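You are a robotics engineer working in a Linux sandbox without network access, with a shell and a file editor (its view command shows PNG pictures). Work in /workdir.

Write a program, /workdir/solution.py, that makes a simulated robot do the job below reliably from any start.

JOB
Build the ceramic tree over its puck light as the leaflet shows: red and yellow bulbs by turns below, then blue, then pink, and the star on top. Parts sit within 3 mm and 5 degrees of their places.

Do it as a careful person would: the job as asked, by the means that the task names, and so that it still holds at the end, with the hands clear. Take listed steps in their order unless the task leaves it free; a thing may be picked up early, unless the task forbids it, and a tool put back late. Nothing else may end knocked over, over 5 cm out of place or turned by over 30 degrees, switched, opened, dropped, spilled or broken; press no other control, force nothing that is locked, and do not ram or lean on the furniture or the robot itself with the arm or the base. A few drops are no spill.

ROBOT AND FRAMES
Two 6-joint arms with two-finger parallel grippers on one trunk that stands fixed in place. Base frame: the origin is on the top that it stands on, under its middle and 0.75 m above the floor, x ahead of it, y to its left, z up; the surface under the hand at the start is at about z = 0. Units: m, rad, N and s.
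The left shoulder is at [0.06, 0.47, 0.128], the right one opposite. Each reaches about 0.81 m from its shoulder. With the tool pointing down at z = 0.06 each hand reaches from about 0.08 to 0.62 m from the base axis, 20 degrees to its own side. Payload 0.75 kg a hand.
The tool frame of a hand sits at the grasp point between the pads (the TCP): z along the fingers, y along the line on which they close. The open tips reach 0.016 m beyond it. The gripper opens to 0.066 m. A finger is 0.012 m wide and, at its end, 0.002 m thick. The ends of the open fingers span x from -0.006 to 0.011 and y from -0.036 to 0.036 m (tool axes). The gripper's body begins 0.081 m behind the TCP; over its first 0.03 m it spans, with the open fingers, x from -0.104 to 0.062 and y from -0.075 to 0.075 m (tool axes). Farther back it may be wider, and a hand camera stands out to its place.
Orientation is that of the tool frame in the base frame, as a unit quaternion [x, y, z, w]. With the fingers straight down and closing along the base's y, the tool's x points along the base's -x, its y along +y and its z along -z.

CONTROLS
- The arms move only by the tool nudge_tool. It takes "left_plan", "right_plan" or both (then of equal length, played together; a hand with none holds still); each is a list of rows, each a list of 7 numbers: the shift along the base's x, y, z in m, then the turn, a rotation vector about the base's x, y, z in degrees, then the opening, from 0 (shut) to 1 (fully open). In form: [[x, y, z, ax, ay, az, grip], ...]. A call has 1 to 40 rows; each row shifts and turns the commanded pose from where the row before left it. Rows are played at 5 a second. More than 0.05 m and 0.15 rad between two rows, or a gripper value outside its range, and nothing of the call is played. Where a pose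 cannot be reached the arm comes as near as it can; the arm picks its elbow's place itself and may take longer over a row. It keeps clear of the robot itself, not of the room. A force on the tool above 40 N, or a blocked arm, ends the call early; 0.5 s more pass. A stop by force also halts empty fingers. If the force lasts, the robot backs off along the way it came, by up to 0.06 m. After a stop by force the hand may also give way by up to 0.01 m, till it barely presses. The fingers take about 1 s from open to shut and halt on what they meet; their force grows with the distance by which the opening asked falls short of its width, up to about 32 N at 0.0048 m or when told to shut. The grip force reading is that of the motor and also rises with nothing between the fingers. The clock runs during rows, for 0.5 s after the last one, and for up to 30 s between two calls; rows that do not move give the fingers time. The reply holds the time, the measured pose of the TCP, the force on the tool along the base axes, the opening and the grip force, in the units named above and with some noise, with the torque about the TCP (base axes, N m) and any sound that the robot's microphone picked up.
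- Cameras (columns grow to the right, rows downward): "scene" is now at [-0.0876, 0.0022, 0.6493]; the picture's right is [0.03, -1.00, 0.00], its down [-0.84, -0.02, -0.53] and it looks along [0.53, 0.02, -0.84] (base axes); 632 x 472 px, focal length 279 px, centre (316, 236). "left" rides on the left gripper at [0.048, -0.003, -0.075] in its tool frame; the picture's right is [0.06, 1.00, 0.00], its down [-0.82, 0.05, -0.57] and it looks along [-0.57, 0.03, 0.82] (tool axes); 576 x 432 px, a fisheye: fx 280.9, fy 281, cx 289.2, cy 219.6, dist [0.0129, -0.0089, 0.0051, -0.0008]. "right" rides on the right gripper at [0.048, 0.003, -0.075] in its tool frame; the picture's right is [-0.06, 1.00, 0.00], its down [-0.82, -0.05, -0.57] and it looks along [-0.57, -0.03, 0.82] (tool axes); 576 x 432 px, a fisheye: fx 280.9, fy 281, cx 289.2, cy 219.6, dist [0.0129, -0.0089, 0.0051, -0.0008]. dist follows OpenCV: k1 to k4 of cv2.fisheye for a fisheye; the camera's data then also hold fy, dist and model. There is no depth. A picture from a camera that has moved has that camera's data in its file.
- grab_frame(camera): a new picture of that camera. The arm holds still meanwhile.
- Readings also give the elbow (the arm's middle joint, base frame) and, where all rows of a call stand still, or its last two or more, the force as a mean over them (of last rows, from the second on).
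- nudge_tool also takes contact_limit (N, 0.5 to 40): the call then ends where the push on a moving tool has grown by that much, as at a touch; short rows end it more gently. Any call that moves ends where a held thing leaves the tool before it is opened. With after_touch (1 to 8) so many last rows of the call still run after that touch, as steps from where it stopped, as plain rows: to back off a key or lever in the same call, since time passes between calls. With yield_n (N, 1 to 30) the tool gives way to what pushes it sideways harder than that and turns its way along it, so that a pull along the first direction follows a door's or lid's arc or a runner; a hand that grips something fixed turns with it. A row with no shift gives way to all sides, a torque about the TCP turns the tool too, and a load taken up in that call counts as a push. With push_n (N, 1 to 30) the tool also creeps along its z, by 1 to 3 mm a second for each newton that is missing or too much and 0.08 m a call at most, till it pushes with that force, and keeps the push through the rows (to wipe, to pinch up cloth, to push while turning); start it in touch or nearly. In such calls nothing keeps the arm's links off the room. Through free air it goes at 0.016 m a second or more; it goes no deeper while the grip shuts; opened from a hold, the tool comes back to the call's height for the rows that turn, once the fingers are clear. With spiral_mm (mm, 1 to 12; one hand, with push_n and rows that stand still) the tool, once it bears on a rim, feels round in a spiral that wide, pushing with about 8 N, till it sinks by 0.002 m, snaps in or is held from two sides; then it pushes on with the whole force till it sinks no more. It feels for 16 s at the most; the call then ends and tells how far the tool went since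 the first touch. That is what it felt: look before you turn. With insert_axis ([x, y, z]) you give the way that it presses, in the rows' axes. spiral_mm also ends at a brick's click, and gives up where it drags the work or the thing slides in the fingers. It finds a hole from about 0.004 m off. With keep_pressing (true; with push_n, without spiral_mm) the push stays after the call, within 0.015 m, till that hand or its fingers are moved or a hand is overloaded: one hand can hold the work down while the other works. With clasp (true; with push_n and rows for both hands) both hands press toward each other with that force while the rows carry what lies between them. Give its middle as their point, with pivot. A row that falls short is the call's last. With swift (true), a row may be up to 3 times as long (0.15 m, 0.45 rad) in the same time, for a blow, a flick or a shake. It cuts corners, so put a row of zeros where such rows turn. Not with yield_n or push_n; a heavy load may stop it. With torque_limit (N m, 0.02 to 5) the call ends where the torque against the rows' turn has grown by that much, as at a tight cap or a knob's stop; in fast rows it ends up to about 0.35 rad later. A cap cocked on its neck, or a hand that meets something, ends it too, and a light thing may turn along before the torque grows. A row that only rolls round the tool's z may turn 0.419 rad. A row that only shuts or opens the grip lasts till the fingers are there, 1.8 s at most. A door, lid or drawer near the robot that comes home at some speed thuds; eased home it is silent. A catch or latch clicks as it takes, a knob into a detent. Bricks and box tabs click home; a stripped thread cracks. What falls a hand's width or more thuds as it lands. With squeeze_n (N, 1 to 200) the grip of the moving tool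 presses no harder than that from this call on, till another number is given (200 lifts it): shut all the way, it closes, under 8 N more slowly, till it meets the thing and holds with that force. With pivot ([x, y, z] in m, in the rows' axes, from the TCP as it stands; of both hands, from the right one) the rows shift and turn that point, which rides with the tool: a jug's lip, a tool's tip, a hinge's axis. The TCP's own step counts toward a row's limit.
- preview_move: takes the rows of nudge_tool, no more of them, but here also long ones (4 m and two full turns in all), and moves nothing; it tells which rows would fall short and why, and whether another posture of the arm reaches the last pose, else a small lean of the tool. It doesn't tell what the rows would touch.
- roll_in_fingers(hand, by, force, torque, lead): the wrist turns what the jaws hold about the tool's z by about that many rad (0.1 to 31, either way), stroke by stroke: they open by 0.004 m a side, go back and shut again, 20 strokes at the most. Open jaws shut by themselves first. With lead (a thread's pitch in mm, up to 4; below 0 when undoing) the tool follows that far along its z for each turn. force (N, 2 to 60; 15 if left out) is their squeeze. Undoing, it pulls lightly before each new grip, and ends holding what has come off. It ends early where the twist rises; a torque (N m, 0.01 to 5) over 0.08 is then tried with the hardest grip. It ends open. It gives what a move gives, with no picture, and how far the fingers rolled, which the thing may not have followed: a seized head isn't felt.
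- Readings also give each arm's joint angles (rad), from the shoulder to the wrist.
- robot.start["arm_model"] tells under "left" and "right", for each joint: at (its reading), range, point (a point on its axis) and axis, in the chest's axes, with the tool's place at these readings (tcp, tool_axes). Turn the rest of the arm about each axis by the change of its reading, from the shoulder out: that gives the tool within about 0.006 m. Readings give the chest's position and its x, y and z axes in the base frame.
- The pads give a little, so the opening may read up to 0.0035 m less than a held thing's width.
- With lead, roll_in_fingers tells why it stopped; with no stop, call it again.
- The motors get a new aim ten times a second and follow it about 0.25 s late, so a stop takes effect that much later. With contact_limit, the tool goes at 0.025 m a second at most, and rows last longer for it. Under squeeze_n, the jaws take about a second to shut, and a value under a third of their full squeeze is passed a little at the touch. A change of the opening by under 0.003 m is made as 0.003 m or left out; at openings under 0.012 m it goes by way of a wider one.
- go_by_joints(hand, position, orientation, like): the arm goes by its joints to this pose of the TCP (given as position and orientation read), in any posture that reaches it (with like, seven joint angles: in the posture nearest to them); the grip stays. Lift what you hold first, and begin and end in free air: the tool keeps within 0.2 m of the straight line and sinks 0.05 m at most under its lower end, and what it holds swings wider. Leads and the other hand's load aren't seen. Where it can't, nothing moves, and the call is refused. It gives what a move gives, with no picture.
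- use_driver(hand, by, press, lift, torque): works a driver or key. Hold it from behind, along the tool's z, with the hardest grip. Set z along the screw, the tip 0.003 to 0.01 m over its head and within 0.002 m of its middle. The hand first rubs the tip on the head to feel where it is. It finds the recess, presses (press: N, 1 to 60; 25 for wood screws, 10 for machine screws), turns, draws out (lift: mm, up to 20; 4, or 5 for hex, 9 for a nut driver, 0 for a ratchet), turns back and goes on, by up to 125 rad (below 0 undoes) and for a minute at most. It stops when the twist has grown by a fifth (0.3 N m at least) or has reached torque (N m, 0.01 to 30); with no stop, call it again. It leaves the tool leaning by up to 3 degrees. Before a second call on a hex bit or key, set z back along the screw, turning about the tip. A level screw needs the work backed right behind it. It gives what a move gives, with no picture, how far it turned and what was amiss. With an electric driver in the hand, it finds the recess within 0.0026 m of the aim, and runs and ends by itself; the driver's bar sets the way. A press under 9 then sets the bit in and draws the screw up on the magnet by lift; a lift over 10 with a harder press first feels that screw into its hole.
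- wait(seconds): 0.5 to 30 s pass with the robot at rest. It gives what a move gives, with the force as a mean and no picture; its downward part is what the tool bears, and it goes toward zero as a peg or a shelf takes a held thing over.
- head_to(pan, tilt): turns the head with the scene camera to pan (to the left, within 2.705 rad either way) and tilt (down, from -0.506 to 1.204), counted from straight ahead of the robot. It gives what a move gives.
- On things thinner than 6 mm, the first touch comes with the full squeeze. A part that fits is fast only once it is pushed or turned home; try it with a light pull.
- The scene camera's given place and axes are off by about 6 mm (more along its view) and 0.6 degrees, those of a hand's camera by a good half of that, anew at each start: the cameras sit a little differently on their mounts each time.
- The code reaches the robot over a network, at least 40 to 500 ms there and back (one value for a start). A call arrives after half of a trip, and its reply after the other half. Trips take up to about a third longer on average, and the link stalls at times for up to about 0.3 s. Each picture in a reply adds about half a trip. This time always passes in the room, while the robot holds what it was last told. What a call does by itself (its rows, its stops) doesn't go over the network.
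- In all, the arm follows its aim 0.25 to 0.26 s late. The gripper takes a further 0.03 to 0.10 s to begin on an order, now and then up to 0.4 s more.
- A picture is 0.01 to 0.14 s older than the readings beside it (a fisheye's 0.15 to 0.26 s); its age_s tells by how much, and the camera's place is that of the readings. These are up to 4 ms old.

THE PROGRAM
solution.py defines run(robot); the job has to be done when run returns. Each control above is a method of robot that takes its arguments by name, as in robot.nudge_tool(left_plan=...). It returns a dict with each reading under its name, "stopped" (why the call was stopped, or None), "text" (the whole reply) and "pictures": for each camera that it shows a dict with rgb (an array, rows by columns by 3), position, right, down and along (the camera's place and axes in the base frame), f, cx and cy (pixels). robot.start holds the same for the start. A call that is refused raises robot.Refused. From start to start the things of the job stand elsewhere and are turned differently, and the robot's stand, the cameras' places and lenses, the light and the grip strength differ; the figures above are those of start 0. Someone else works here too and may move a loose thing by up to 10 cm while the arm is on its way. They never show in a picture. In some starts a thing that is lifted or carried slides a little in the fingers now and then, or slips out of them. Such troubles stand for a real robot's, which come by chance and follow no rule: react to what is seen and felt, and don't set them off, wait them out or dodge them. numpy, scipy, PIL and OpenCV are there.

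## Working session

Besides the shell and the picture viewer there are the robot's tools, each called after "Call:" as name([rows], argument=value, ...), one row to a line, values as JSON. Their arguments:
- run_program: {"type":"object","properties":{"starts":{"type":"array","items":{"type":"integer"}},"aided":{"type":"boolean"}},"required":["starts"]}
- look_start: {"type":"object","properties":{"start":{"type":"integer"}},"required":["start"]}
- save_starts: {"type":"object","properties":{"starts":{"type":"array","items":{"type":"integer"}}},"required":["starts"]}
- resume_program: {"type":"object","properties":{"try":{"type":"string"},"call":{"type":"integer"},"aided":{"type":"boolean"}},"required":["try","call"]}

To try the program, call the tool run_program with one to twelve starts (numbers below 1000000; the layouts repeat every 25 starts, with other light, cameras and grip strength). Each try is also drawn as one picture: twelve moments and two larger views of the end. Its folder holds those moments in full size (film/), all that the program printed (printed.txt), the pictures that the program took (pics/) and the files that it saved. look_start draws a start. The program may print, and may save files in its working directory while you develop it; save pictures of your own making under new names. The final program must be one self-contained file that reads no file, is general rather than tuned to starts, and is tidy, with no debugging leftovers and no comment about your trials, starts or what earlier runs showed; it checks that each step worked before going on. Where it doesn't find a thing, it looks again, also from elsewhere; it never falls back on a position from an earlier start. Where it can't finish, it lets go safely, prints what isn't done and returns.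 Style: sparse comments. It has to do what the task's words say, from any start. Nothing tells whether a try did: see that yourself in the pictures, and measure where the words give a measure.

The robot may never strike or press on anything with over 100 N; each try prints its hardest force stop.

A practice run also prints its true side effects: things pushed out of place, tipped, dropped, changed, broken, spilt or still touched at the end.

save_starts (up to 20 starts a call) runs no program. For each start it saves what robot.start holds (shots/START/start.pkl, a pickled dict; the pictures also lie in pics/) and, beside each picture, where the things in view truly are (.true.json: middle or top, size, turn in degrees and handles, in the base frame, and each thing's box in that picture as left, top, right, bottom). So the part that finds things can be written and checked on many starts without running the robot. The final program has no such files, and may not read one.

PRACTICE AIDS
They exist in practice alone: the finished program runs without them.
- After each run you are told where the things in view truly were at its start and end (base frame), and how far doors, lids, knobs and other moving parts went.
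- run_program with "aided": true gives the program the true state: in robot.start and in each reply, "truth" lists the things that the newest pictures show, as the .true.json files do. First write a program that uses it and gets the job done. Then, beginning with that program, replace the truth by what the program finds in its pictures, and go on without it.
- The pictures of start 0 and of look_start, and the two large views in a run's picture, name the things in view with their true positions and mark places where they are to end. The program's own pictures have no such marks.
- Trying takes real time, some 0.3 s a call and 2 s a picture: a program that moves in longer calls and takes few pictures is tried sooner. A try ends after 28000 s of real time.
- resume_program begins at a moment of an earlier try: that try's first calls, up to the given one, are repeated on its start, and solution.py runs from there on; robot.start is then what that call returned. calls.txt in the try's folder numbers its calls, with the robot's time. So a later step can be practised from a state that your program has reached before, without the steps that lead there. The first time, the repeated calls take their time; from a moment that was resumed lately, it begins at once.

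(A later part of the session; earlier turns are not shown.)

Call:
run_program(starts=[100,101,103,105,108,110,111,114,115,116,120,124])

```text
start 100: the program ran to its end; ended at 908 s after 522 calls; force stops 0; side effects: tr small bulb on the floor; picture: runs/036_start100/film.png
truly, at the start (base frame, m): puck light middle [0.191, -0.08, 0.018], turned 66.0 degrees; large tree tier middle [0.265, 0.294, 0.038], turned -111.0 degrees; red peg bulb middle [0.155, -0.265, 0.019], turned -27.0 degrees; yellow peg bulb middle [0.265, -0.369, 0.026], turned -90.0 degrees; red peg bulb middle [0.223, -0.201, 0.026], turned -90.0 degrees; yellow peg bulb middle [0.425, -0.279, 0.019], turned 86.0 degrees; red peg bulb middle [0.265, -0.243, 0.026], turned -90.0 degrees; yellow peg bulb middle [0.267, -0.148, 0.019], turned 176.0 degrees; medium tree tier middle [0.42, 0.092, 0.034], turned -82.0 degrees; blue peg bulb middle [0.223, -0.243, 0.026], turned -90.0 degrees; blue peg bulb middle [0.265, -0.327, 0.026], turned -90.0 degrees; blue peg bulb middle [0.487, -0.291, 0.019], turned -43.0 degrees; blue peg bulb middle [0.265, -0.201, 0.026], turned -90.0 degrees; blue peg bulb middle [0.313, -0.458, 0.019], turned 1.0 degrees; small tree tier middle [0.457, -0.14, 0.034], turned 8.0 degrees; pink peg bulb middle [0.402, -0.234, 0.019], turned 164.0 degrees
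truly, at the end (base frame, m): large tree tier middle [0.309, -0.05, 0.074], turned -149.0 degrees; red peg bulb middle [0.271, -0.12, 0.059], turned -48.0 degrees; yellow peg bulb middle [0.23, -0.052, 0.059], turned -75.0 degrees; red peg bulb middle [0.388, -0.049, 0.059], turned 39.0 degrees; yellow peg bulb middle [0.35, -0.118, 0.059], turned 175.0 degrees; red peg bulb middle [0.269, 0.018, 0.059], turned -15.0 degrees; yellow peg bulb middle [0.348, 0.019, 0.059], turned 159.0 degrees; medium tree tier middle [0.315, -0.05, 0.126], turned -90.0 degrees; blue peg bulb middle [0.366, -0.05, 0.115], turned 39.0 degrees; blue peg bulb middle [0.264, -0.016, 0.115], turned 2.0 degrees; blue peg bulb middle [0.328, -0.103, 0.115], turned -59.0 degrees; blue peg bulb middle [0.327, 0.004, 0.115], turned -67.0 degrees; blue peg bulb middle [0.265, -0.083, 0.115], turned 38.0 degrees; small tree tier middle [0.307, -0.044, 0.174], turned 29.0 degrees; pink peg bulb middle [0.347, -0.05, 0.163], turned 131.0 degrees; pink peg bulb middle [0.293, -0.018, 0.163], turned 165.0 degrees
drops {5: 0.27, 13: 0.77, 'star': 0.31}
DROP yellow bulb [ 260.9 -370.4   75. ] 358.7
fit_bulb 361.9 Trouble: injected slip.
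DROP pink bulb [ 268.5 -187.7  262.3] 756.9
fit_bulb 759.7 Trouble: injected slip.
Gave up: a pink bulb was not found. Not done: bulbs of the small tier, star.

start 101: the program ran to its end; ended at 1018 s after 600 calls; force stops 0; side effects: none; picture: runs/036_start101/film.png
truly, at the start (base frame, m): puck light middle [0.172, -0.01, 0.018], turned 140.0 degrees; large tree tier middle [0.241, 0.259, 0.038], turned 1.0 degrees; red peg bulb middle [0.145, -0.275, 0.019], turned -40.0 degrees; yellow peg bulb middle [0.392, -0.29, 0.019], turned -11.0 degrees; red peg bulb middle [0.223, -0.201, 0.026], turned -90.0 degrees; yellow peg bulb middle [0.27, -0.15, 0.019], turned 104.0 degrees; red peg bulb middle [0.265, -0.243, 0.026], turned -90.0 degrees; yellow peg bulb middle [0.302, -0.152, 0.019], turned 130.0 degrees; medium tree tier middle [0.429, 0.087, 0.034], turned -81.0 degrees; blue peg bulb middle [0.223, -0.243, 0.026], turned -90.0 degrees; blue peg bulb middle [0.265, -0.327, 0.026], turned -90.0 degrees; blue peg bulb middle [0.307, -0.327, 0.026], turned -90.0 degrees; blue peg bulb middle [0.265, -0.201, 0.026], turned -90.0 degrees; blue peg bulb middle [0.055, -0.259, 0.019], turned -145.0 degrees; small tree tier middle [0.457, -0.075, 0.034], turned 168.0 degrees; pink peg bulb middle [0.307, -0.243, 0.026], turned -90.0 degrees
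truly, at the end (base frame, m): large tree tier middle [0.31, -0.051, 0.074], turned -30.0 degrees; red peg bulb middle [0.27, -0.119, 0.059], turned -57.0 degrees; yellow peg bulb middle [0.23, -0.052, 0.059], turned -29.0 degrees; red peg bulb middle [0.389, -0.05, 0.059], turned -139.0 degrees; yellow peg bulb middle [0.35, -0.119, 0.059], turned 122.0 degrees; red peg bulb middle [0.27, 0.018, 0.059], turned -1.0 degrees; yellow peg bulb middle [0.349, 0.018, 0.059], turned 58.0 degrees; medium tree tier middle [0.315, -0.05, 0.126], turned -91.0 degrees; blue peg bulb middle [0.366, -0.051, 0.115], turned -145.0 degrees; blue peg bulb middle [0.326, -0.104, 0.115], turned -36.0 degrees; blue peg bulb middle [0.265, -0.016, 0.115], turned -37.0 degrees; blue peg bulb middle [0.328, 0.004, 0.115], turned -72.0 degrees; blue peg bulb middle [0.263, -0.082, 0.115], turned 174.0 degrees; small tree tier middle [0.307, -0.055, 0.174], turned 151.0 degrees; pink peg bulb middle [0.347, -0.048, 0.163], turned 53.0 degrees; pink peg bulb middle [0.291, -0.018, 0.163], turned 163.0 degrees
drops {13: 0.64, 10: 0.75}
fit_tier 141.1 Trouble: the left arm was stopped: stopped in row 3 (left hand): the held thing left the tool; the commanded pose is now the measured one.
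DROP blue bulb [  96.5 -216.6  153. ] 663.8
fit_bulb 666.9 Trouble: injected slip.
DROP pink bulb [ 258.6 -284.3  242.5] 835.3
fit_bulb 838.4 Trouble: injected slip.
redo fit_bulb 864.3
The tree is built.

start 103: the program ran to its end; ended at 968 s after 657 calls; force stops 0; side effects: none; picture: runs/036_start103/film.png
truly, at the start (base frame, m): puck light middle [0.099, -0.125, 0.018], turned -13.0 degrees; large tree tier middle [0.211, 0.165, 0.038], turned -90.0 degrees; red peg bulb middle [0.17, -0.324, 0.006], turned -82.0 degrees; yellow peg bulb middle [0.316, -0.443, 0.019], turned 88.0 degrees; red peg bulb middle [0.223, -0.149, 0.019], turned -161.0 degrees; yellow peg bulb middle [0.423, -0.229, 0.019], turned -26.0 degrees; red peg bulb middle [0.265, -0.243, 0.026], turned -90.0 degrees; yellow peg bulb middle [0.421, -0.049, 0.019], turned 180.0 degrees; medium tree tier middle [0.41, 0.152, 0.034], turned -130.0 degrees; blue peg bulb middle [0.129, -0.216, 0.019], turned 13.0 degrees; blue peg bulb middle [0.265, -0.327, 0.026], turned -90.0 degrees; blue peg bulb middle [0.439, -0.306, 0.019], turned 161.0 degrees; blue peg bulb middle [0.265, -0.201, 0.026], turned -90.0 degrees; blue peg bulb middle [0.142, -0.329, 0.019], turned 52.0 degrees; small tree tier middle [0.463, -0.141, 0.034], turned 72.0 degrees; pink peg bulb middle [0.374, -0.143, 0.019], turned 164.0 degrees
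truly, at the end (base frame, m): large tree tier middle [0.31, -0.051, 0.074], turned -91.0 degrees; red peg bulb middle [0.269, -0.119, 0.059], turned 93.0 degrees; yellow peg bulb middle [0.348, -0.12, 0.059], turned -166.0 degrees; red peg bulb middle [0.272, 0.018, 0.059], turned 72.0 degrees; yellow peg bulb middle [0.231, -0.05, 0.059], turned -64.0 degrees; red peg bulb middle [0.389, -0.052, 0.059], turned -134.0 degrees; yellow peg bulb middle [0.351, 0.017, 0.059], turned -142.0 degrees; medium tree tier middle [0.312, -0.055, 0.126], turned -163.0 degrees; blue peg bulb middle [0.367, -0.051, 0.115], turned -43.0 degrees; blue peg bulb middle [0.328, -0.104, 0.115], turned -36.0 degrees; blue peg bulb middle [0.264, -0.083, 0.115], turned 173.0 degrees; blue peg bulb middle [0.328, 0.004, 0.115], turned -65.0 degrees; blue peg bulb middle [0.265, -0.017, 0.115], turned 41.0 degrees; small tree tier middle [0.308, -0.044, 0.174], turned 29.0 degrees; pink peg bulb middle [0.293, -0.081, 0.163], turned 109.0 degrees; pink peg bulb middle [0.293, -0.018, 0.163], turned 164.0 degrees
drops {5: 0.41, 8: 0.6}
redo fit_bulb 213.0
fit_bulb 300.5 Trouble: the medium tier has been moved.
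miss yellow bulb 364.1
miss yellow bulb 373.4
DROP red bulb [ 263.2 -244.5   73.9] 403.6
fit_bulb 406.6 Trouble: injected slip.
DROP blue bulb [ 140.9 -327.5  125.6] 556.2
fit_bulb 558.8 Trouble: injected slip.
The tree is built.

start 105: the program ran to its end; ended at 545 s after 364 calls; force stops 0; side effects: none; picture: runs/036_start105/film.png
truly, at the start (base frame, m): puck light middle [0.204, -0.033, 0.018], turned -6.0 degrees; large tree tier middle [0.217, 0.191, 0.038], turned 156.0 degrees; red peg bulb middle [0.273, -0.327, 0.026], turned -90.0 degrees; yellow peg bulb middle [0.315, -0.369, 0.026], turned -90.0 degrees; red peg bulb middle [0.271, -0.151, 0.019], turned 105.0 degrees; yellow peg bulb middle [0.357, -0.285, 0.026], turned -90.0 degrees; red peg bulb middle [0.315, -0.243, 0.026], turned -90.0 degrees; yellow peg bulb middle [0.357, -0.201, 0.026], turned -90.0 degrees; medium tree tier middle [0.42, 0.179, 0.034], turned -75.0 degrees; blue peg bulb middle [0.108, -0.255, 0.019], turned -153.0 degrees; blue peg bulb middle [0.315, -0.327, 0.026], turned -90.0 degrees; blue peg bulb middle [0.464, -0.267, 0.019], turned 61.0 degrees; blue peg bulb middle [0.315, -0.201, 0.026], turned -90.0 degrees; blue peg bulb middle [0.197, -0.419, 0.019], turned -35.0 degrees; small tree tier middle [0.481, -0.37, 0.034], turned 111.0 degrees; pink peg bulb middle [0.357, -0.243, 0.026], turned -90.0 degrees
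truly, at the end (base frame, m): puck light middle [0.362, -0.051, 0.054], turned -23.0 degrees; large tree tier middle [0.36, -0.05, 0.074], turned 89.0 degrees; red peg bulb middle [0.273, -0.327, 0.026], turned -90.0 degrees; yellow peg bulb middle [0.315, -0.369, 0.026], turned -90.0 degrees; red peg bulb middle [0.288, -0.094, 0.006], turned -101.0 degrees; yellow peg bulb middle [0.357, -0.285, 0.026], turned -90.0 degrees; red peg bulb middle [0.315, -0.243, 0.026], turned -90.0 degrees; yellow peg bulb middle [0.357, -0.201, 0.026], turned -90.0 degrees; medium tree tier middle [0.42, 0.179, 0.034], turned -75.0 degrees; blue peg bulb middle [0.108, -0.255, 0.019], turned -153.0 degrees; blue peg bulb middle [0.315, -0.327, 0.026], turned -90.0 degrees; blue peg bulb middle [0.464, -0.267, 0.019], turned 61.0 degrees; blue peg bulb middle [0.315, -0.201, 0.026], turned -90.0 degrees; blue peg bulb middle [0.197, -0.419, 0.019], turned -35.0 degrees; small tree tier middle [0.481, -0.37, 0.034], turned 111.0 degrees; pink peg bulb middle [0.357, -0.243, 0.026], turned -90.0 degrees
drops {0: 0.0, 12: 0.75}
fit_tier 253.0 Trouble: the large tier does not go into its place.
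fit_tier 381.4 Trouble: the large tier does not go into its place.
DROP red bulb [ 271.7 -145.2   68.7] 458.4
fit_bulb 461.3 Trouble: injected slip.
fit_bulb 504.4 Trouble: the red bulb cannot be taken where it lies.
fit_bulb 504.4 Trouble: the red bulb cannot be taken where it lies.
fit_bulb 504.4 Trouble: the red bulb cannot be taken where it lies.
fit_bulb 504.4 Trouble: the red bulb cannot be taken where it lies.
fit_bulb 504.4 Trouble: the red bulb cannot be taken where it lies.
fit_bulb 504.4 Trouble: the red bulb cannot be taken where it lies.
fit_bulb 504.4 Trouble: the red bulb cannot be taken where it lies.
Gave up: a step failed again and again. Not done: bulbs of the large tier, medium tier, bulbs of the medium tier, small tier, bulbs of the small tier, star.

start 108: the program ran to its end; ended at 904 s after 517 calls; force stops 0; side effects: none; picture: runs/036_start108/film.png
truly, at the start (base frame, m): puck light middle [0.221, 0.101, 0.018], turned -61.0 degrees; large tree tier middle [0.356, 0.321, 0.038], turned 95.0 degrees; red peg bulb middle [0.137, -0.259, 0.019], turned -10.0 degrees; yellow peg bulb middle [0.308, -0.435, 0.019], turned -15.0 degrees; red peg bulb middle [0.203, -0.135, 0.019], turned -112.0 degrees; yellow peg bulb middle [0.351, -0.317, 0.019], turned 22.0 degrees; red peg bulb middle [0.265, -0.243, 0.026], turned -90.0 degrees; yellow peg bulb middle [0.304, -0.143, 0.019], turned 115.0 degrees; medium tree tier middle [0.365, 0.129, 0.034], turned -84.0 degrees; blue peg bulb middle [0.167, -0.171, 0.019], turned -109.0 degrees; blue peg bulb middle [0.265, -0.327, 0.026], turned -90.0 degrees; blue peg bulb middle [0.307, -0.327, 0.026], turned -90.0 degrees; blue peg bulb middle [0.356, -0.156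, 0.019], turned 35.0 degrees; blue peg bulb middle [0.067, -0.235, 0.019], turned -44.0 degrees; small tree tier middle [0.42, -0.251, 0.034], turned 100.0 degrees; pink peg bulb middle [0.337, -0.207, 0.019], turned -156.0 degrees
truly, at the end (base frame, m): large tree tier middle [0.31, -0.05, 0.074], turned 29.0 degrees; red peg bulb middle [0.27, -0.118, 0.059], turned -26.0 degrees; yellow peg bulb middle [0.231, -0.049, 0.059], turned -15.0 degrees; red peg bulb middle [0.272, 0.019, 0.059], turned 111.0 degrees; yellow peg bulb middle [0.349, -0.119, 0.059], turned 138.0 degrees; red peg bulb middle [0.39, -0.052, 0.059], turned -141.0 degrees; yellow peg bulb middle [0.351, 0.018, 0.059], turned 78.0 degrees; medium tree tier middle [0.316, -0.051, 0.126], turned -91.0 degrees; blue peg bulb middle [0.368, -0.052, 0.115], turned 180.0 degrees; blue peg bulb middle [0.327, -0.104, 0.115], turned -36.0 degrees; blue peg bulb middle [0.266, -0.016, 0.115], turned 142.0 degrees; blue peg bulb middle [0.329, 0.002, 0.115], turned 36.0 degrees; blue peg bulb middle [0.265, -0.083, 0.115], turned -99.0 degrees; small tree tier middle [0.308, -0.057, 0.174], turned 150.0 degrees; pink peg bulb middle [0.348, -0.051, 0.163], turned -156.0 degrees; pink peg bulb middle [0.294, -0.082, 0.163], turned 46.0 degrees
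drops {4: 0.1, 0: 0.62, 'star': 0.43}
DROP red bulb [ 203.7 -129.7  130.9] 208.3
fit_bulb 211.4 Trouble: injected slip.
DROP yellow bulb [ 354.6 -310.9   68.1] 330.6
fit_bulb 333.8 Trouble: injected slip.
DROP star [ 310.3 -364.    92.2] 854.4
fit_star 856.9 Trouble: injected slip.
The tree is built.

start 110: the program ran to its end; ended at 890 s after 544 calls; force stops 0; side effects: none; picture: runs/036_start110/film.png
truly, at the start (base frame, m): puck light middle [0.294, 0.122, 0.018], turned -149.0 degrees; large tree tier middle [0.26, 0.329, 0.038], turned 122.0 degrees; red peg bulb middle [0.223, -0.327, 0.026], turned -90.0 degrees; yellow peg bulb middle [0.408, -0.38, 0.019], turned 157.0 degrees; red peg bulb middle [0.157, -0.15, 0.019], turned 5.0 degrees; yellow peg bulb middle [0.307, -0.285, 0.026], turned -90.0 degrees; red peg bulb middle [0.265, -0.243, 0.026], turned -90.0 degrees; yellow peg bulb middle [0.3, -0.159, 0.019], turned 177.0 degrees; medium tree tier middle [0.401, 0.096, 0.034], turned -90.0 degrees; blue peg bulb middle [0.158, -0.247, 0.019], turned 97.0 degrees; blue peg bulb middle [0.265, -0.327, 0.026], turned -90.0 degrees; blue peg bulb middle [0.307, -0.327, 0.026], turned -90.0 degrees; blue peg bulb middle [0.265, -0.201, 0.026], turned -90.0 degrees; blue peg bulb middle [0.302, -0.428, 0.019], turned -38.0 degrees; small tree tier middle [0.184, -0.034, 0.034], turned -178.0 degrees; pink peg bulb middle [0.307, -0.243, 0.026], turned -90.0 degrees
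truly, at the end (base frame, m): large tree tier middle [0.311, -0.049, 0.074], turned 90.0 degrees; red peg bulb middle [0.271, -0.117, 0.059], turned -76.0 degrees; yellow peg bulb middle [0.231, -0.049, 0.059], turned 137.0 degrees; red peg bulb middle [0.39, -0.049, 0.059], turned 111.0 degrees; yellow peg bulb middle [0.35, -0.118, 0.059], turned -141.0 degrees; red peg bulb middle [0.271, 0.02, 0.059], turned 178.0 degrees; yellow peg bulb middle [0.35, 0.02, 0.059], turned 140.0 degrees; medium tree tier middle [0.316, -0.048, 0.126], turned -91.0 degrees; blue peg bulb middle [0.366, -0.049, 0.115], turned 19.0 degrees; blue peg bulb middle [0.327, -0.102, 0.115], turned -36.0 degrees; blue peg bulb middle [0.265, -0.014, 0.115], turned -39.0 degrees; blue peg bulb middle [0.328, 0.005, 0.115], turned -72.0 degrees; blue peg bulb middle [0.265, -0.081, 0.115], turned -148.0 degrees; small tree tier middle [0.307, -0.054, 0.174], turned 150.0 degrees; pink peg bulb middle [0.347, -0.048, 0.163], turned 53.0 degrees; pink peg bulb middle [0.292, -0.016, 0.163], turned 106.0 degrees
drops {12: 0.33, 3: 0.27}
DROP yellow bulb [ 301.6 -286.4   74.4] 290.8
fit_bulb 293.8 Trouble: injected slip.
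redo fit_bulb 320.6
DROP blue bulb [ 295.7 -428.    66.8] 636.7
fit_bulb 639.7 Trouble: injected slip.
The tree is built.

start 111: the program ran to its end; ended at 1187 s after 642 calls; force stops 0; side effects: none; picture: runs/036_start111/film.png
truly, at the start (base frame, m): puck light middle [0.144, -0.062, 0.018], turned -128.0 degrees; large tree tier middle [0.183, 0.278, 0.038], turned 102.0 degrees; red peg bulb middle [0.173, -0.327, 0.026], turned -90.0 degrees; yellow peg bulb middle [0.068, -0.294, 0.019], turned 49.0 degrees; red peg bulb middle [0.095, -0.233, 0.019], turned 141.0 degrees; yellow peg bulb middle [0.295, -0.283, 0.019], turned -130.0 degrees; red peg bulb middle [0.215, -0.243, 0.026], turned -90.0 degrees; yellow peg bulb middle [0.257, -0.201, 0.026], turned -90.0 degrees; medium tree tier middle [0.39, 0.086, 0.034], turned -75.0 degrees; blue peg bulb middle [0.173, -0.243, 0.026], turned -90.0 degrees; blue peg bulb middle [0.215, -0.327, 0.026], turned -90.0 degrees; blue peg bulb middle [0.355, -0.316, 0.019], turned 2.0 degrees; blue peg bulb middle [0.325, -0.138, 0.019], turned -52.0 degrees; blue peg bulb middle [0.173, -0.369, 0.026], turned -90.0 degrees; small tree tier middle [0.409, -0.223, 0.034], turned 140.0 degrees; pink peg bulb middle [0.307, -0.244, 0.019], turned -140.0 degrees
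truly, at the end (base frame, m): large tree tier middle [0.26, -0.051, 0.074], turned 90.0 degrees; red peg bulb middle [0.221, -0.12, 0.059], turned -85.0 degrees; yellow peg bulb middle [0.18, -0.051, 0.059], turned -22.0 degrees; red peg bulb middle [0.339, -0.051, 0.059], turned 71.0 degrees; yellow peg bulb middle [0.3, -0.12, 0.059], turned -56.0 degrees; red peg bulb middle [0.22, 0.018, 0.059], turned 176.0 degrees; yellow peg bulb middle [0.299, 0.019, 0.059], turned -89.0 degrees; medium tree tier middle [0.265, -0.05, 0.126], turned -90.0 degrees; blue peg bulb middle [0.316, -0.05, 0.115], turned 38.0 degrees; blue peg bulb middle [0.278, -0.103, 0.115], turned -34.0 degrees; blue peg bulb middle [0.214, -0.017, 0.115], turned -52.0 degrees; blue peg bulb middle [0.277, 0.003, 0.115], turned -144.0 degrees; blue peg bulb middle [0.215, -0.083, 0.115], turned -91.0 degrees; small tree tier middle [0.256, -0.056, 0.174], turned 151.0 degrees; pink peg bulb middle [0.241, -0.019, 0.163], turned 133.0 degrees; pink peg bulb middle [0.242, -0.082, 0.163], turned -89.0 degrees
drops {2: 0.44, 6: 0.08}
DROP red bulb [ 213.1 -243.5   73. ] 316.7
fit_bulb 320.2 Trouble: injected slip.
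DROP yellow bulb [ 296.1 -284.4   65.5] 470.3
fit_bulb 473.8 Trouble: injected slip.
redo fit_bulb 514.6
turned medium tier -2.9 916.3
redo fit_bulbs 920.5
The tree is built.

start 114: the program ran to its end; ended at 923 s after 600 calls; force stops 0; side effects: none; picture: runs/036_start114/film.png
truly, at the start (base frame, m): puck light middle [0.126, 0.015, 0.018], turned 157.0 degrees; large tree tier middle [0.235, 0.26, 0.038], turned 103.0 degrees; red peg bulb middle [0.14, -0.296, 0.019], turned -3.0 degrees; yellow peg bulb middle [0.313, -0.447, 0.019], turned -68.0 degrees; red peg bulb middle [0.222, -0.14, 0.019], turned -157.0 degrees; yellow peg bulb middle [0.312, -0.298, 0.026], turned -90.0 degrees; red peg bulb middle [0.27, -0.256, 0.026], turned -90.0 degrees; yellow peg bulb middle [0.351, -0.209, 0.006], turned -103.0 degrees; medium tree tier middle [0.44, 0.086, 0.034], turned -75.0 degrees; blue peg bulb middle [0.137, -0.257, 0.019], turned -41.0 degrees; blue peg bulb middle [0.271, -0.34, 0.026], turned -90.0 degrees; blue peg bulb middle [0.313, -0.34, 0.026], turned -90.0 degrees; blue peg bulb middle [0.27, -0.214, 0.026], turned -90.0 degrees; blue peg bulb middle [0.186, -0.4, 0.019], turned -115.0 degrees; small tree tier middle [0.44, -0.204, 0.034], turned -75.0 degrees; pink peg bulb middle [0.351, -0.158, 0.019], turned -137.0 degrees
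truly, at the end (base frame, m): large tree tier middle [0.311, -0.049, 0.074], turned 92.0 degrees; red peg bulb middle [0.273, -0.12, 0.059], turned -20.0 degrees; yellow peg bulb middle [0.352, -0.117, 0.059], turned 54.0 degrees; red peg bulb middle [0.39, -0.048, 0.059], turned 147.0 degrees; yellow peg bulb middle [0.348, 0.02, 0.059], turned -35.0 degrees; red peg bulb middle [0.269, 0.018, 0.059], turned 163.0 degrees; yellow peg bulb middle [0.231, -0.052, 0.059], turned -79.0 degrees; medium tree tier middle [0.315, -0.049, 0.126], turned -87.0 degrees; blue peg bulb middle [0.366, -0.047, 0.115], turned 71.0 degrees; blue peg bulb middle [0.33, -0.102, 0.115], turned -33.0 degrees; blue peg bulb middle [0.263, -0.018, 0.115], turned 145.0 degrees; blue peg bulb middle [0.325, 0.005, 0.115], turned -69.0 degrees; blue peg bulb middle [0.266, -0.085, 0.115], turned -114.0 degrees; small tree tier middle [0.317, -0.048, 0.174], turned -87.0 degrees; pink peg bulb middle [0.346, -0.047, 0.163], turned 153.0 degrees; pink peg bulb middle [0.293, -0.081, 0.163], turned -88.0 degrees
drops {3: 0.94, 13: 0.11}
redo fit_bulb 246.9
DROP red bulb [396.4 -56.4 162.4] 305.1
fit_bulb 308.2 Trouble: injected slip.
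DROP pink bulb [ 271.1 -301.    74. ] 800.5
fit_bulb 803.5 Trouble: injected slip.
The tree is built.

start 115: the program ran to its end; ended at 1112 s after 715 calls; force stops 0; side effects: none; picture: runs/036_start115/film.png
truly, at the start (base frame, m): puck light middle [0.131, 0.001, 0.018], turned -11.0 degrees; large tree tier middle [0.214, 0.182, 0.038], turned 99.0 degrees; red peg bulb middle [0.107, -0.212, 0.019], turned 172.0 degrees; yellow peg bulb middle [0.387, -0.407, 0.019], turned 21.0 degrees; red peg bulb middle [0.15, -0.216, 0.019], turned 97.0 degrees; yellow peg bulb middle [0.368, -0.206, 0.019], turned 107.0 degrees; red peg bulb middle [0.265, -0.243, 0.026], turned -90.0 degrees; yellow peg bulb middle [0.399, -0.15, 0.019], turned 108.0 degrees; medium tree tier middle [0.421, 0.097, 0.034], turned -62.0 degrees; blue peg bulb middle [0.223, -0.243, 0.026], turned -90.0 degrees; blue peg bulb middle [0.265, -0.327, 0.026], turned -90.0 degrees; blue peg bulb middle [0.387, -0.347, 0.019], turned 89.0 degrees; blue peg bulb middle [0.265, -0.201, 0.026], turned -90.0 degrees; blue peg bulb middle [0.123, -0.306, 0.019], turned -171.0 degrees; small tree tier middle [0.466, -0.292, 0.034], turned -166.0 degrees; pink peg bulb middle [0.386, -0.242, 0.019], turned -102.0 degrees
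truly, at the end (base frame, m): large tree tier middle [0.309, -0.051, 0.074], turned 91.0 degrees; red peg bulb middle [0.269, 0.018, 0.059], turned -147.0 degrees; yellow peg bulb middle [0.23, -0.052, 0.059], turned 19.0 degrees; red peg bulb middle [0.389, -0.05, 0.059], turned 24.0 degrees; yellow peg bulb middle [0.35, -0.119, 0.059], turned -93.0 degrees; red peg bulb middle [0.27, -0.12, 0.059], turned 135.0 degrees; yellow peg bulb middle [0.349, 0.018, 0.059], turned 128.0 degrees; medium tree tier middle [0.315, -0.051, 0.126], turned -91.0 degrees; blue peg bulb middle [0.367, -0.052, 0.115], turned -142.0 degrees; blue peg bulb middle [0.265, -0.016, 0.115], turned 2.0 degrees; blue peg bulb middle [0.264, -0.083, 0.115], turned 108.0 degrees; blue peg bulb middle [0.329, 0.002, 0.115], turned -56.0 degrees; blue peg bulb middle [0.326, -0.105, 0.115], turned -41.0 degrees; small tree tier middle [0.317, -0.051, 0.174], turned -89.0 degrees; pink peg bulb middle [0.347, -0.051, 0.163], turned 44.0 degrees; pink peg bulb middle [0.292, -0.084, 0.163], turned -73.0 degrees
drops {0: 0.86, 9: 0.42, 'star': 0.98}
fit_puck 88.9 Trouble: the puck light is not where it was.
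DROP red bulb [358.9 -98.7 133.1] 221.0
fit_bulb 223.8 Trouble: injected slip.
redo fit_bulb 289.9
fit_bulb 401.3 Trouble: the yellow bulb is not where it was.
redo fit_bulb 437.0
DROP blue bulb [ 125.8 -305.6   67. ] 625.9
fit_bulb 628.7 Trouble: injected slip.
DROP star [308.1 -51.6 309.4] 989.1
fit_star 991.7 Trouble: injected slip.
fit_star 1034.6 Trouble: the star was not caught.
fit_star 1048.3 Trouble: the star cannot be taken where it lies.
fit_star 1048.3 Trouble: the star cannot be taken where it lies.
fit_star 1048.3 Trouble: the star cannot be taken where it lies.
fit_star 1048.3 Trouble: the star cannot be taken where it lies.
fit_star 1048.3 Trouble: the star cannot be taken where it lies.
fit_star 1048.3 Trouble: the star cannot be taken where it lies.
Gave up: a step failed again and again. Not done: star.

start 116: the program ran to its end; ended at 981 s after 629 calls; force stops 0; side effects: none; picture: runs/036_start116/film.png
truly, at the start (base frame, m): puck light middle [0.16, 0.02, 0.018], turned 83.0 degrees; large tree tier middle [0.229, 0.202, 0.038], turned 113.0 degrees; red peg bulb middle [0.223, -0.327, 0.026], turned -90.0 degrees; yellow peg bulb middle [0.264, -0.469, 0.019], turned 167.0 degrees; red peg bulb middle [0.069, -0.121, 0.019], turned -11.0 degrees; yellow peg bulb middle [0.307, -0.285, 0.026], turned -90.0 degrees; red peg bulb middle [0.265, -0.243, 0.026], turned -90.0 degrees; yellow peg bulb middle [0.459, -0.198, 0.019], turned -119.0 degrees; medium tree tier middle [0.44, 0.086, 0.034], turned -75.0 degrees; blue peg bulb middle [0.102, -0.204, 0.019], turned -11.0 degrees; blue peg bulb middle [0.265, -0.327, 0.026], turned -90.0 degrees; blue peg bulb middle [0.307, -0.327, 0.026], turned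 -90.0 degrees; blue peg bulb middle [0.187, -0.144, 0.019], turned -133.0 degrees; blue peg bulb middle [0.157, -0.356, 0.019], turned -23.0 degrees; small tree tier middle [0.404, -0.29, 0.034], turned 105.0 degrees; pink peg bulb middle [0.307, -0.243, 0.026], turned -90.0 degrees
truly, at the end (base frame, m): large tree tier middle [0.309, -0.049, 0.074], turned 90.0 degrees; red peg bulb middle [0.389, -0.05, 0.059], turned 53.0 degrees; yellow peg bulb middle [0.348, -0.118, 0.059], turned -89.0 degrees; red peg bulb middle [0.269, -0.117, 0.059], turned -50.0 degrees; yellow peg bulb middle [0.23, -0.049, 0.059], turned -128.0 degrees; red peg bulb middle [0.27, 0.02, 0.059], turned 178.0 degrees; yellow peg bulb middle [0.349, 0.019, 0.059], turned -103.0 degrees; medium tree tier middle [0.315, -0.049, 0.126], turned -90.0 degrees; blue peg bulb middle [0.327, 0.004, 0.115], turned -29.0 degrees; blue peg bulb middle [0.327, -0.102, 0.115], turned -35.0 degrees; blue peg bulb middle [0.366, -0.049, 0.115], turned 179.0 degrees; blue peg bulb middle [0.264, -0.016, 0.115], turned -127.0 degrees; blue peg bulb middle [0.263, -0.082, 0.115], turned -41.0 degrees; small tree tier middle [0.306, -0.054, 0.174], turned 150.0 degrees; pink peg bulb middle [0.346, -0.048, 0.163], turned 53.0 degrees; pink peg bulb middle [0.292, -0.079, 0.163], turned -89.0 degrees
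drops {5: 0.53, 8: 0.62, 'star': 0.33}
DROP yellow bulb [ 263.8 -468.9   99.5] 388.2
fit_bulb 390.9 Trouble: injected slip.
DROP blue bulb [ 184.1 -141.   155.4] 547.3
fit_bulb 550.1 Trouble: injected slip.
redo fit_bulb 587.9
DROP star [ 306.8 -366.9   91.9] 932.5
fit_star 934.9 Trouble: injected slip.
The tree is built.

start 120: the program ran to its end; ended at 893 s after 582 calls; force stops 0; side effects: none; picture: runs/036_start120/film.png
truly, at the start (base frame, m): puck light middle [0.137, -0.123, 0.018], turned -121.0 degrees; large tree tier middle [0.099, 0.171, 0.038], turned -19.0 degrees; red peg bulb middle [0.168, -0.335, 0.019], turned -28.0 degrees; yellow peg bulb middle [0.265, -0.369, 0.026], turned -90.0 degrees; red peg bulb middle [0.145, -0.049, 0.019], turned -174.0 degrees; yellow peg bulb middle [0.48, -0.296, 0.019], turned -5.0 degrees; red peg bulb middle [0.265, -0.243, 0.026], turned -90.0 degrees; yellow peg bulb middle [0.294, -0.158, 0.019], turned 123.0 degrees; medium tree tier middle [0.413, 0.227, 0.034], turned 18.0 degrees; blue peg bulb middle [0.141, -0.174, 0.019], turned -68.0 degrees; blue peg bulb middle [0.265, -0.327, 0.026], turned -90.0 degrees; blue peg bulb middle [0.4, -0.263, 0.019], turned -127.0 degrees; blue peg bulb middle [0.265, -0.201, 0.026], turned -90.0 degrees; blue peg bulb middle [0.122, -0.3, 0.019], turned -110.0 degrees; small tree tier middle [0.456, -0.158, 0.034], turned 9.0 degrees; pink peg bulb middle [0.347, -0.221, 0.006], turned -103.0 degrees
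truly, at the end (base frame, m): large tree tier middle [0.31, -0.051, 0.074], turned -28.0 degrees; red peg bulb middle [0.272, -0.121, 0.059], turned -23.0 degrees; yellow peg bulb middle [0.23, -0.054, 0.059], turned -90.0 degrees; red peg bulb middle [0.389, -0.049, 0.059], turned 112.0 degrees; yellow peg bulb middle [0.351, -0.119, 0.059], turned 51.0 degrees; red peg bulb middle [0.268, 0.016, 0.059], turned 164.0 degrees; yellow peg bulb middle [0.348, 0.019, 0.059], turned 88.0 degrees; medium tree tier middle [0.311, -0.046, 0.126], turned -15.0 degrees; blue peg bulb middle [0.367, -0.048, 0.115], turned -134.0 degrees; blue peg bulb middle [0.33, -0.104, 0.115], turned -34.0 degrees; blue peg bulb middle [0.263, -0.02, 0.115], turned 163.0 degrees; blue peg bulb middle [0.325, 0.004, 0.115], turned -69.0 degrees; blue peg bulb middle [0.266, -0.086, 0.115], turned -145.0 degrees; small tree tier middle [0.306, -0.045, 0.174], turned 32.0 degrees; pink peg bulb middle [0.293, -0.083, 0.163], turned -79.0 degrees; pink peg bulb middle [0.346, -0.05, 0.163], turned 61.0 degrees
drops {12: 0.37, 11: 0.21, 'star': 0.38}
DROP pink bulb [ 354.4 -226.    52.4] 663.9
fit_bulb 666.7 Trouble: injected slip.
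DROP pink bulb [ 355.5 -226.7   52.4] 689.4
fit_bulb 692.2 Trouble: injected slip.
turned small tier 4.6 823.2
redo fit_bulbs 826.6
DROP star [ 305.9 -371.    91.4] 846.0
fit_star 848.5 Trouble: injected slip.
The tree is built.

start 124: the program ran to its end; ended at 1266 s after 784 calls; force stops 0; side effects: none; picture: runs/036_start124/film.png
truly, at the start (base frame, m): puck light middle [0.133, 0.068, 0.018], turned -19.0 degrees; large tree tier middle [0.346, 0.302, 0.038], turned -104.0 degrees; red peg bulb middle [0.057, -0.265, 0.019], turned 176.0 degrees; yellow peg bulb middle [0.342, -0.387, 0.026], turned -62.0 degrees; red peg bulb middle [0.3, -0.149, 0.019], turned -67.0 degrees; yellow peg bulb middle [0.34, -0.293, 0.026], turned -62.0 degrees; red peg bulb middle [0.283, -0.275, 0.026], turned -62.0 degrees; yellow peg bulb middle [0.3, -0.219, 0.026], turned -62.0 degrees; medium tree tier middle [0.429, 0.094, 0.034], turned -65.0 degrees; blue peg bulb middle [0.048, -0.092, 0.019], turned 68.0 degrees; blue peg bulb middle [0.322, -0.35, 0.026], turned -62.0 degrees; blue peg bulb middle [0.359, -0.33, 0.026], turned -62.0 degrees; blue peg bulb middle [0.263, -0.238, 0.026], turned -62.0 degrees; blue peg bulb middle [0.112, -0.312, 0.019], turned -26.0 degrees; small tree tier middle [0.448, -0.121, 0.034], turned 108.0 degrees; pink peg bulb middle [0.32, -0.256, 0.026], turned -62.0 degrees
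truly, at the end (base frame, m): large tree tier middle [0.318, -0.034, 0.081], turned -153.0 degrees; red peg bulb middle [0.276, -0.102, 0.09], turned 136.0 degrees; yellow peg bulb middle [0.237, -0.034, 0.077], turned -81.0 degrees; red peg bulb middle [0.395, -0.042, 0.057], turned -163.0 degrees; yellow peg bulb middle [0.354, -0.106, 0.08], turned 22.0 degrees; red peg bulb middle [0.278, 0.031, 0.053], turned 21.0 degrees; yellow peg bulb middle [0.357, 0.027, 0.044], turned -48.0 degrees; medium tree tier middle [0.331, -0.02, 0.13], turned -89.0 degrees; blue peg bulb middle [0.28, -0.054, 0.135], turned 29.0 degrees; blue peg bulb middle [0.278, 0.01, 0.118], turned -114.0 degrees; blue peg bulb middle [0.38, -0.023, 0.113], turned -13.0 degrees; blue peg bulb middle [0.341, 0.029, 0.104], turned -97.0 degrees; blue peg bulb middle [0.342, -0.075, 0.132], turned 7.0 degrees; small tree tier middle [0.329, -0.013, 0.179], turned 150.0 degrees; pink peg bulb middle [0.422, -0.151, 0.019], turned -12.0 degrees; pink peg bulb middle [0.267, -0.332, 0.026], turned -62.0 degrees
drops {8: 0.93, 12: 0.6, 'star': 0.49}
redo survey_rack 72.3
DROP blue bulb [318.9 -19.6 221.1] 585.8
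fit_bulb 588.8 Trouble: injected slip.
DROP pink bulb [ 326.8 -255.6  205.5] 844.8
fit_bulb 847.8 Trouble: injected slip.
fit_bulb 917.3 Trouble: the place of the pink bulb is not seen.
fit_bulb 978.0 Trouble: the place of the pink bulb is not seen.
fit_bulb 1037.8 Trouble: the place of the pink bulb is not seen.
fit_bulb 1086.2 Trouble: the place of the pink bulb is not seen.
fit_bulb 1138.9 Trouble: the place of the pink bulb is not seen.
fit_bulb 1191.7 Trouble: the place of the pink bulb is not seen.
fit_bulb 1250.4 Trouble: the place of the pink bulb is not seen.
Gave up: a step failed again and again. Not done: bulbs of the small tier, star.
```

```bash
cd /workdir; grep -n "STEP\|SINK\|TROUBLE" runs/036_start105/log.txt | head -60; awk '/STEP fit_tier/{f=1} f' runs/036_start105/log.txt | head -70 | cut -c1-200
```

```text
3:STEP calibrate_cameras [] 8.6
4:STEP calibrate ['left'] 8.6
21:STEP measure_base ['left'] 8.6
30:STEP calibrate ['right'] 8.6
48:STEP measure_base ['right'] 52.1
66:STEP survey_rack [] 64.7
76:STEP survey_bulbs [] 76.0
86:STEP clear_site [] 85.6
87:STEP fit_puck [] 85.6
109:  SINK puck light True [-0.3  0.1  1.   0.1  0.1 -0. ]
115:STEP fit_tier ['large tier'] 113.7
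143:  SINK large tier False [ 1.1 -4.  14.9 -1.6 -1.4 -0.7]
155:  SINK large tier False [ 3.4 -0.6  7.4 -1.2 -1.4  0.1]
170:  SINK large tier False [ 2.8 -4.7 13.7 -1.7 -2.  -1.1]
181:  SINK large tier False [-0.7 -5.2 14.9 -1.7  1.1  1.3]
188:  SINK large tier False [-4.  -3.5  9.1 -0.9  1.5  1.1]
199:  SINK large tier False [-5.1 -2.9  9.8 -0.9  1.5  0.7]
215:  SINK large tier False [-3.2 -2.6  8.7 -1.6  0.5  0.5]
226:  SINK large tier False [-3.5 -4.6  9.8 -1.2  1.3  0.7]
239:  SINK large tier False [-3.2 -4.7  9.4 -1.2  1.2  1. ]
241:TROUBLE the large tier does not go into its place
248:STEP fit_tier ['large tier'] 117.9
284:  SINK large tier False [ 1.9  0.7 15.1  1.3 -1.1 -0.2]
297:  SINK large tier False [ 2.5  2.4 15.6  1.6 -1.3 -0. ]
305:  SINK large tier False [ 1.8  2.7 16.3  1.6 -1.2  0. ]
313:  SINK large tier False [ 1.5  2.6 16.5  1.6 -1.1 -0.1]
320:  SINK large tier False [ 1.6  2.6 17.   1.7 -1.  -0.3]
329:  SINK large tier False [ 2.8  2.8 16.8  1.8 -1.2 -0.1]
340:  SINK large tier False [ 0.4  3.8 16.8  1.8 -0.8 -0.1]
348:  SINK large tier False [ 2.3  4.1 16.9  1.9 -1.1 -0.2]
355:  SINK large tier False [ 2.   4.  17.4  2.1 -1.1 -0.3]
357:TROUBLE the large tier does not go into its place
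364:STEP fit_tier ['large tier'] 394.8
394:  SINK large tier True [-0.9 -1.   1.   0.   0.  -0. ]
413:STEP fit_bulbs [] 440.7
414:STEP fit_bulb ['large tier'] 440.7
441:TROUBLE injected slip
445:STEP fit_bulb ['large tier'] 464.8
550:TROUBLE the red bulb cannot be taken where it lies
551:STEP fit_bulb ['large tier'] 504.4
624:TROUBLE the red bulb cannot be taken where it lies
625:STEP fit_bulb ['large tier'] 504.4
698:TROUBLE the red bulb cannot be taken where it lies
699:STEP fit_bulb ['large tier'] 504.4
772:TROUBLE the red bulb cannot be taken where it lies
773:STEP fit_bulb ['large tier'] 504.4
846:TROUBLE the red bulb cannot be taken where it lies
847:STEP fit_bulb ['large tier'] 504.4
920:TROUBLE the red bulb cannot be taken where it lies
921:STEP fit_bulb ['large tier'] 504.4
994:TROUBLE the red bulb cannot be taken where it lies
STEP fit_tier ['large tier'] 113.7
   move travel r [ 338.1 -451.3  304.8] err [-1.9 -0.2  4.7  0.  -0.3 -0. ] w 47.5 F [0.3 0.  0.3] 117.9  
   move travel l [226.5 187.  156.6] err [ 0.9 -0.1 -2.7  0.6  0.2 -0.2] w 65.9 F [-1.   1.5 -0.3] 121.1  
 view 24 look_at/inspect left 121.1 dt 0.0 crept [0. 0. 0.]
  note_holes ('large tier', True, array([219.5, 197.5,  -0.3,   0. ,  -0.1,   7.3]), array([ 0.1, -0.3,  0. , -2.9,  0.7,  1.2]))
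  sight ('large tier', True, array([219.5, 197.5,  -0.3,   0. ,  -0.1,   7.3]), 'moved', array([-0.1,  0.1, -0. ,  0. , -0. ,  0. ]))
  plan ('large tier', np.float64(1.11), 'left', 20)
   move travel l [217.8 199.7 113.8] err [-0.6  0.8  2.  -0.2 -0.2 -0.2] w 59.0 F [ 0.8 -0.8 -0.3] 123.3  
 view 25 approach/pick left 123.3 dt 0.0 crept [0. 0. 0.]
  note_holes ('large tier', True, array([219.9, 197.7,  -0.3,   0.1,  -0.1,   7.6]), array([ 0.1, -0.2, -0. , -3. ,  0.7,  1.4]))
  sight ('large tier', True, array([219.9, 197.7,  -0.3,   0.1,  -0.1,   7.6]), 'moved', array([ 0.4,  0.2,  0. ,  0. , -0. ,  0.2]))
   move settle l [218.1 199.9 101.2] err [-0.7  0.9 -1.6  0.3  0.2  0.4] w 59.0 F [ 0.6 -0.6  0.5] 125.0  
   move close_on l [218.8 198.8  79.5] err [ 0.1 -0.2 -1.3  0.1  0.  -0.3] w 59.0 F [ 0.2 -0.4  0.9] 126.6  
   move settle l [218.5 198.9  76.3] err [-0.2 -0.1 -0.5  0.  -0.2  0.1] w 59.0 F [ 0.8  0.6 -0.4] 127.8  
   move close_on l [218.6 198.9  76.3] err [0. 0. 0. 0. 0. 0.] w 43.7 F [ 0.7 -0.5  1. ] 129.2  
   move pick l [217.6 198.4  88.6] err [-1.1 -0.6 -0.2 -0.3 -0.  -0. ] w 43.7 F [-0.6 -0.2 -5.3] 130.5  
   move pick l [218.1 198.8 112.8] err [-0.6 -0.2  1.  -0.1  0.  -0.3] w 43.7 F [ 0.  -1.6 -5.2] 131.8  
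 view 26 install/fit_tier left 131.8 dt 0.0 crept [0. 0. 0.]
  measure_held (True, 'grip point', array([1.9, 0.2, 9.6]), 'change', array([-0.3,  0.4, -0.3, -0.2, -0.3, -0. ]))
   move travel l [368.9 -52.1 137.7] err [ 1.7 -1.2 -8.8  0.6  0.3  0.2] w 43.7 F [ 1.9 -3.4 -4.3] 137.5  
 view 27 aim/lower left 138.6 dt 1.1 crept [-0.1 -0.   0.3]
  measure_held (True, 'grip point', array([2.1, 0.5, 9.5]), 'change', array([ 0. ,  0. , -0.1,  0.2, -0.2, -0. ]))
   move lower l [365.4 -52.  134.1] err [-1.7 -0.6  0.7 -0.  -0.3  0.1] w 43.7 F [-0.2  0.9 -5.8] 140.6  
   move settle l [367.  -51.4 136.6] err [-0.1 -0.   5.2 -0.1 -0.4  0. ] w 43.7 F [-2.   2.8 -5.5] 141.8  
   move settle l [367.3 -51.8 135.9] err [ 0.2 -0.5  4.6 -0.4 -0.3  0. ] w 43.7 F [ 1.8 -3.8 -3.4] 142.9  
   move settle l [367.8 -50.3 133.9] err [ 0.8  1.   2.6 -0.1 -0.1 -0.1] w 43.7 F [-2.3  3.7 -5.8] 144.1  
   move settle l [367.5 -51.4 134.5] err [ 0.4 -0.1  3.2 -0.3 -0.2 -0.1] w 43.7 F [-1.6  2.9 -4. ] 145.2  
   move sink l [368.2 -55.4 126.2] err [ 1.2 -4.  14.9 -1.6 -1.4 -0.7] w 43.9 F [ 0.5 -1.8  3.5] 147.8  
  SINK large tier False [ 1.1 -4.  14.9 -1.6 -1.4 -0.7]
   move lower l [366.9 -51.  145.1] err [-0.2  0.3  8.8 -0.5 -0.4  0. ] w 43.9 F [-3.7  5.  -6.6] 149.2  
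   move travel l [366.7 -51.2 155.6] err [-0.4  0.1  9.3 -0.6 -0.3  0. ] w 43.9 F [-1.4  3.4 -5.5] 150.3  
 view 28 aim/lower left 151.4 dt 1.1 crept [ 0.5 -0.4 -0.1]
  measure_held (True, 'grip point', array([1.8, 0.7, 9.3]), 'change', array([ 5.8,  0.7, -2.7, -0.1,  5.7,  0.9]))
   move travel l [366.4 -50.9 134.1] err [  0.   -0.4 -11.8   0.8   0.5   0.1] w 43.9 F [ 1.5 -2.5 -3.7] 154.1  
 view 29 aim/lower left 154.1 dt 0.0 crept [0. 0. 0.]
  measure_held (True, 'grip point', array([1.7, 0.7, 9.4]), 'change', array([-0. ,  0. ,  0. ,  0. ,  0.1,  0. ]))
   move lower l [365.6 -50.2 133.9] err [-0.7  0.2  1.  -0.   0.   0. ] w 43.9 F [-1.7  3.1 -4.7] 155.8  
   move sink l [368.5 -50.8 120.5] err [ 2.2 -0.5  9.5 -0.6 -1.3 -0.4] w 43.9 F [ 1.7  0.9 -1.3] 158.4  
   move sink l [369.3 -51.  118.3] err [ 3.  -0.6 12.3 -0.9 -1.4 -0.2] w 43.9 F [-1.   3.7 -2. ] 160.3  
   move sink l [369.7 -50.9 118.3] err [ 3.4 -0.6 17.4 -1.2 -1.4  0.1] w 43.9 F [-0.2  3.7 -2.4] 162.5  
  SINK large tier False [ 3.4 -0.6  7.4 -1.2 -1.4  0.1]
   move lower l [365.6 -50.3 137.4] err [-0.7  0.   1.4 -0.1 -0.2 -0.1] w 43.7 F [-1.2  1.6 -5.3] 164.0  
   move travel l [365.5 -50.4 146.5] err [-0.8 -0.   0.6  0.1 -0.1 -0.1] w 43.7 F [-1.8  2.9 -6.1] 165.2  
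 view 30 aim/lower left 165.2 dt 0.0 crept [0. 0. 0.]
  measure_held (True, 'grip point', array([3.2, 0.5, 8.1]), 'change', array([11. ,  0.6, -6.8,  1.1,  9.5,  3.1]))
   move travel l [367.1 -52.7 139.3] err [ 0.5 -2.  -5.9  0.2 -0.   0.1] w 43.7 F [ 2.5 -4.4 -3.1] 167.7  
 view 31 aim/lower left 167.7 dt 0.0 crept [0. 0. 0.]
  measure_held (True, 'grip point', array([3.2, 0.5, 8.2]), 'change', array([ 0. ,  0. ,  0.1, -0. , -0. ,  0. ]))
   move lower l [366.2 -48.5 133. ] err [-0.4  2.1  0.7  0.1 -0.1  0.3] w 43.7 F [ 0.  -0.2 -5.4] 169.4  
   move settle l [367.1 -50.6 136.7] err [ 0.5 -0.   6.5 -0.4 -0.5 -0.1] w 43.7 F [-1.5  2.2 -6.5] 170.6  
   move settle l [366.4 -50.2 135.1] err [-0.2  0.3  4.9 -0.3 -0.3 -0.1] w 43.7 F [-2.2  2.6 -4.6] 171.7  
   move settle l [366.8 -50.9 135.2] err [ 0.2 -0.4  4.9 -0.3 -0.4 -0.2] w 43.7 F [-2.   3.6 -4.4] 172.9  
   move settle l [367.2 -50.1 132.1] err [ 0.5  0.5  1.8 -0.1 -0.2  0.2] w 43.7 F [ 0.4  1.8 -4.7] 174.0  
   move sink l [369.1 -54.  125.1] err [ 2.5 -3.4 14.8 -1.4 -1.5 -0.6] w 43.7 F [0.4 0.1 2. ] 176.6  
   move sink l [369.4 -55.3 124. ] err [ 2.8 -4.7 18.8 -1.7 -2.  -1.1] w 43.7 F [ 0.2 -0.7  5.3] 178.9  
  SINK large tier False [ 2.8 -4.7 13.7 -1.7 -2.  -1.1]
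   move lower l [366.9 -51.6 129.5] err [ 0.3 -0.9 -5.8  0.1 -0.  -0. ] w 43.7 F [ 1.3 -1.5 -4.4] 180.3  
   move travel l [367.  -51.4 138.2] err [ 0.3 -0.7 -7.1  0.5  0.3 -0. ] w 43.7 F [-0.8  1.8 -5.7] 181.5  
 view 32 aim/lower left 181.5 dt 0.0 crept [0. 0. 0.]
  measure_held (True, 'grip point', array([3.9, 0.4, 7.2]), 'change', array([ 7.2,  0.4, -6.2,  1.3,  7.2,  2.3]))
   move travel l [368.5 -49.5 146.1] err [-0.2  0.7  1.4 -0.  -0.5 -0.1] w 43.7 F [ 0.6 -0.9 -4. ] 186.1  
 view 33 aim/lower left 186.1 dt 0.0 crept [0. 0. 0.]
  measure_held (True, 'grip point', array([4. , 0.4, 7.3]), 'change', array([-0.2, -0. ,  0.3, -0.1, -0.3, -0.1]))
   move lower l [368.1 -48.3 134.3] err [-1.3  0.3  2.6  0.1  0.3  0.2] w 43.7 F [-2.9  2.5 -4.6] 188.0  
   move settle l [369.3 -48.9 130.7] err [-0.1 -0.3  0.9 -0.  -0.2 -0.1] w 43.7 F [-4.   3.3 -4.9] 189.1  
   move sink l [368.7 -53.8 124.7] err [-0.6 -5.  15.1 -1.6  1.1  1.2] w 43.5 F [-1.4 -1.7  5.1] 191.5  
  SINK large tier False [-0.7 -5.2 14.9 -1.7  1.1  1.3]
   move lower l [369.3 -48.6 131.3] err [-0.  -0.  -3.5  0.2  0.4  0.3] w 43.5 F [ 0.7 -0.2 -4.3] 193.1  
   move travel l [369.4 -50.8 144.7] err [ 0.7 -0.5 -0.1 -0.1  0.  -0.1] w 43.5 F [-3.4  2.9 -6.5] 194.2  
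 view 34 aim/lower left 194.2 dt 0.0 crept [0. 0. 0.]
```

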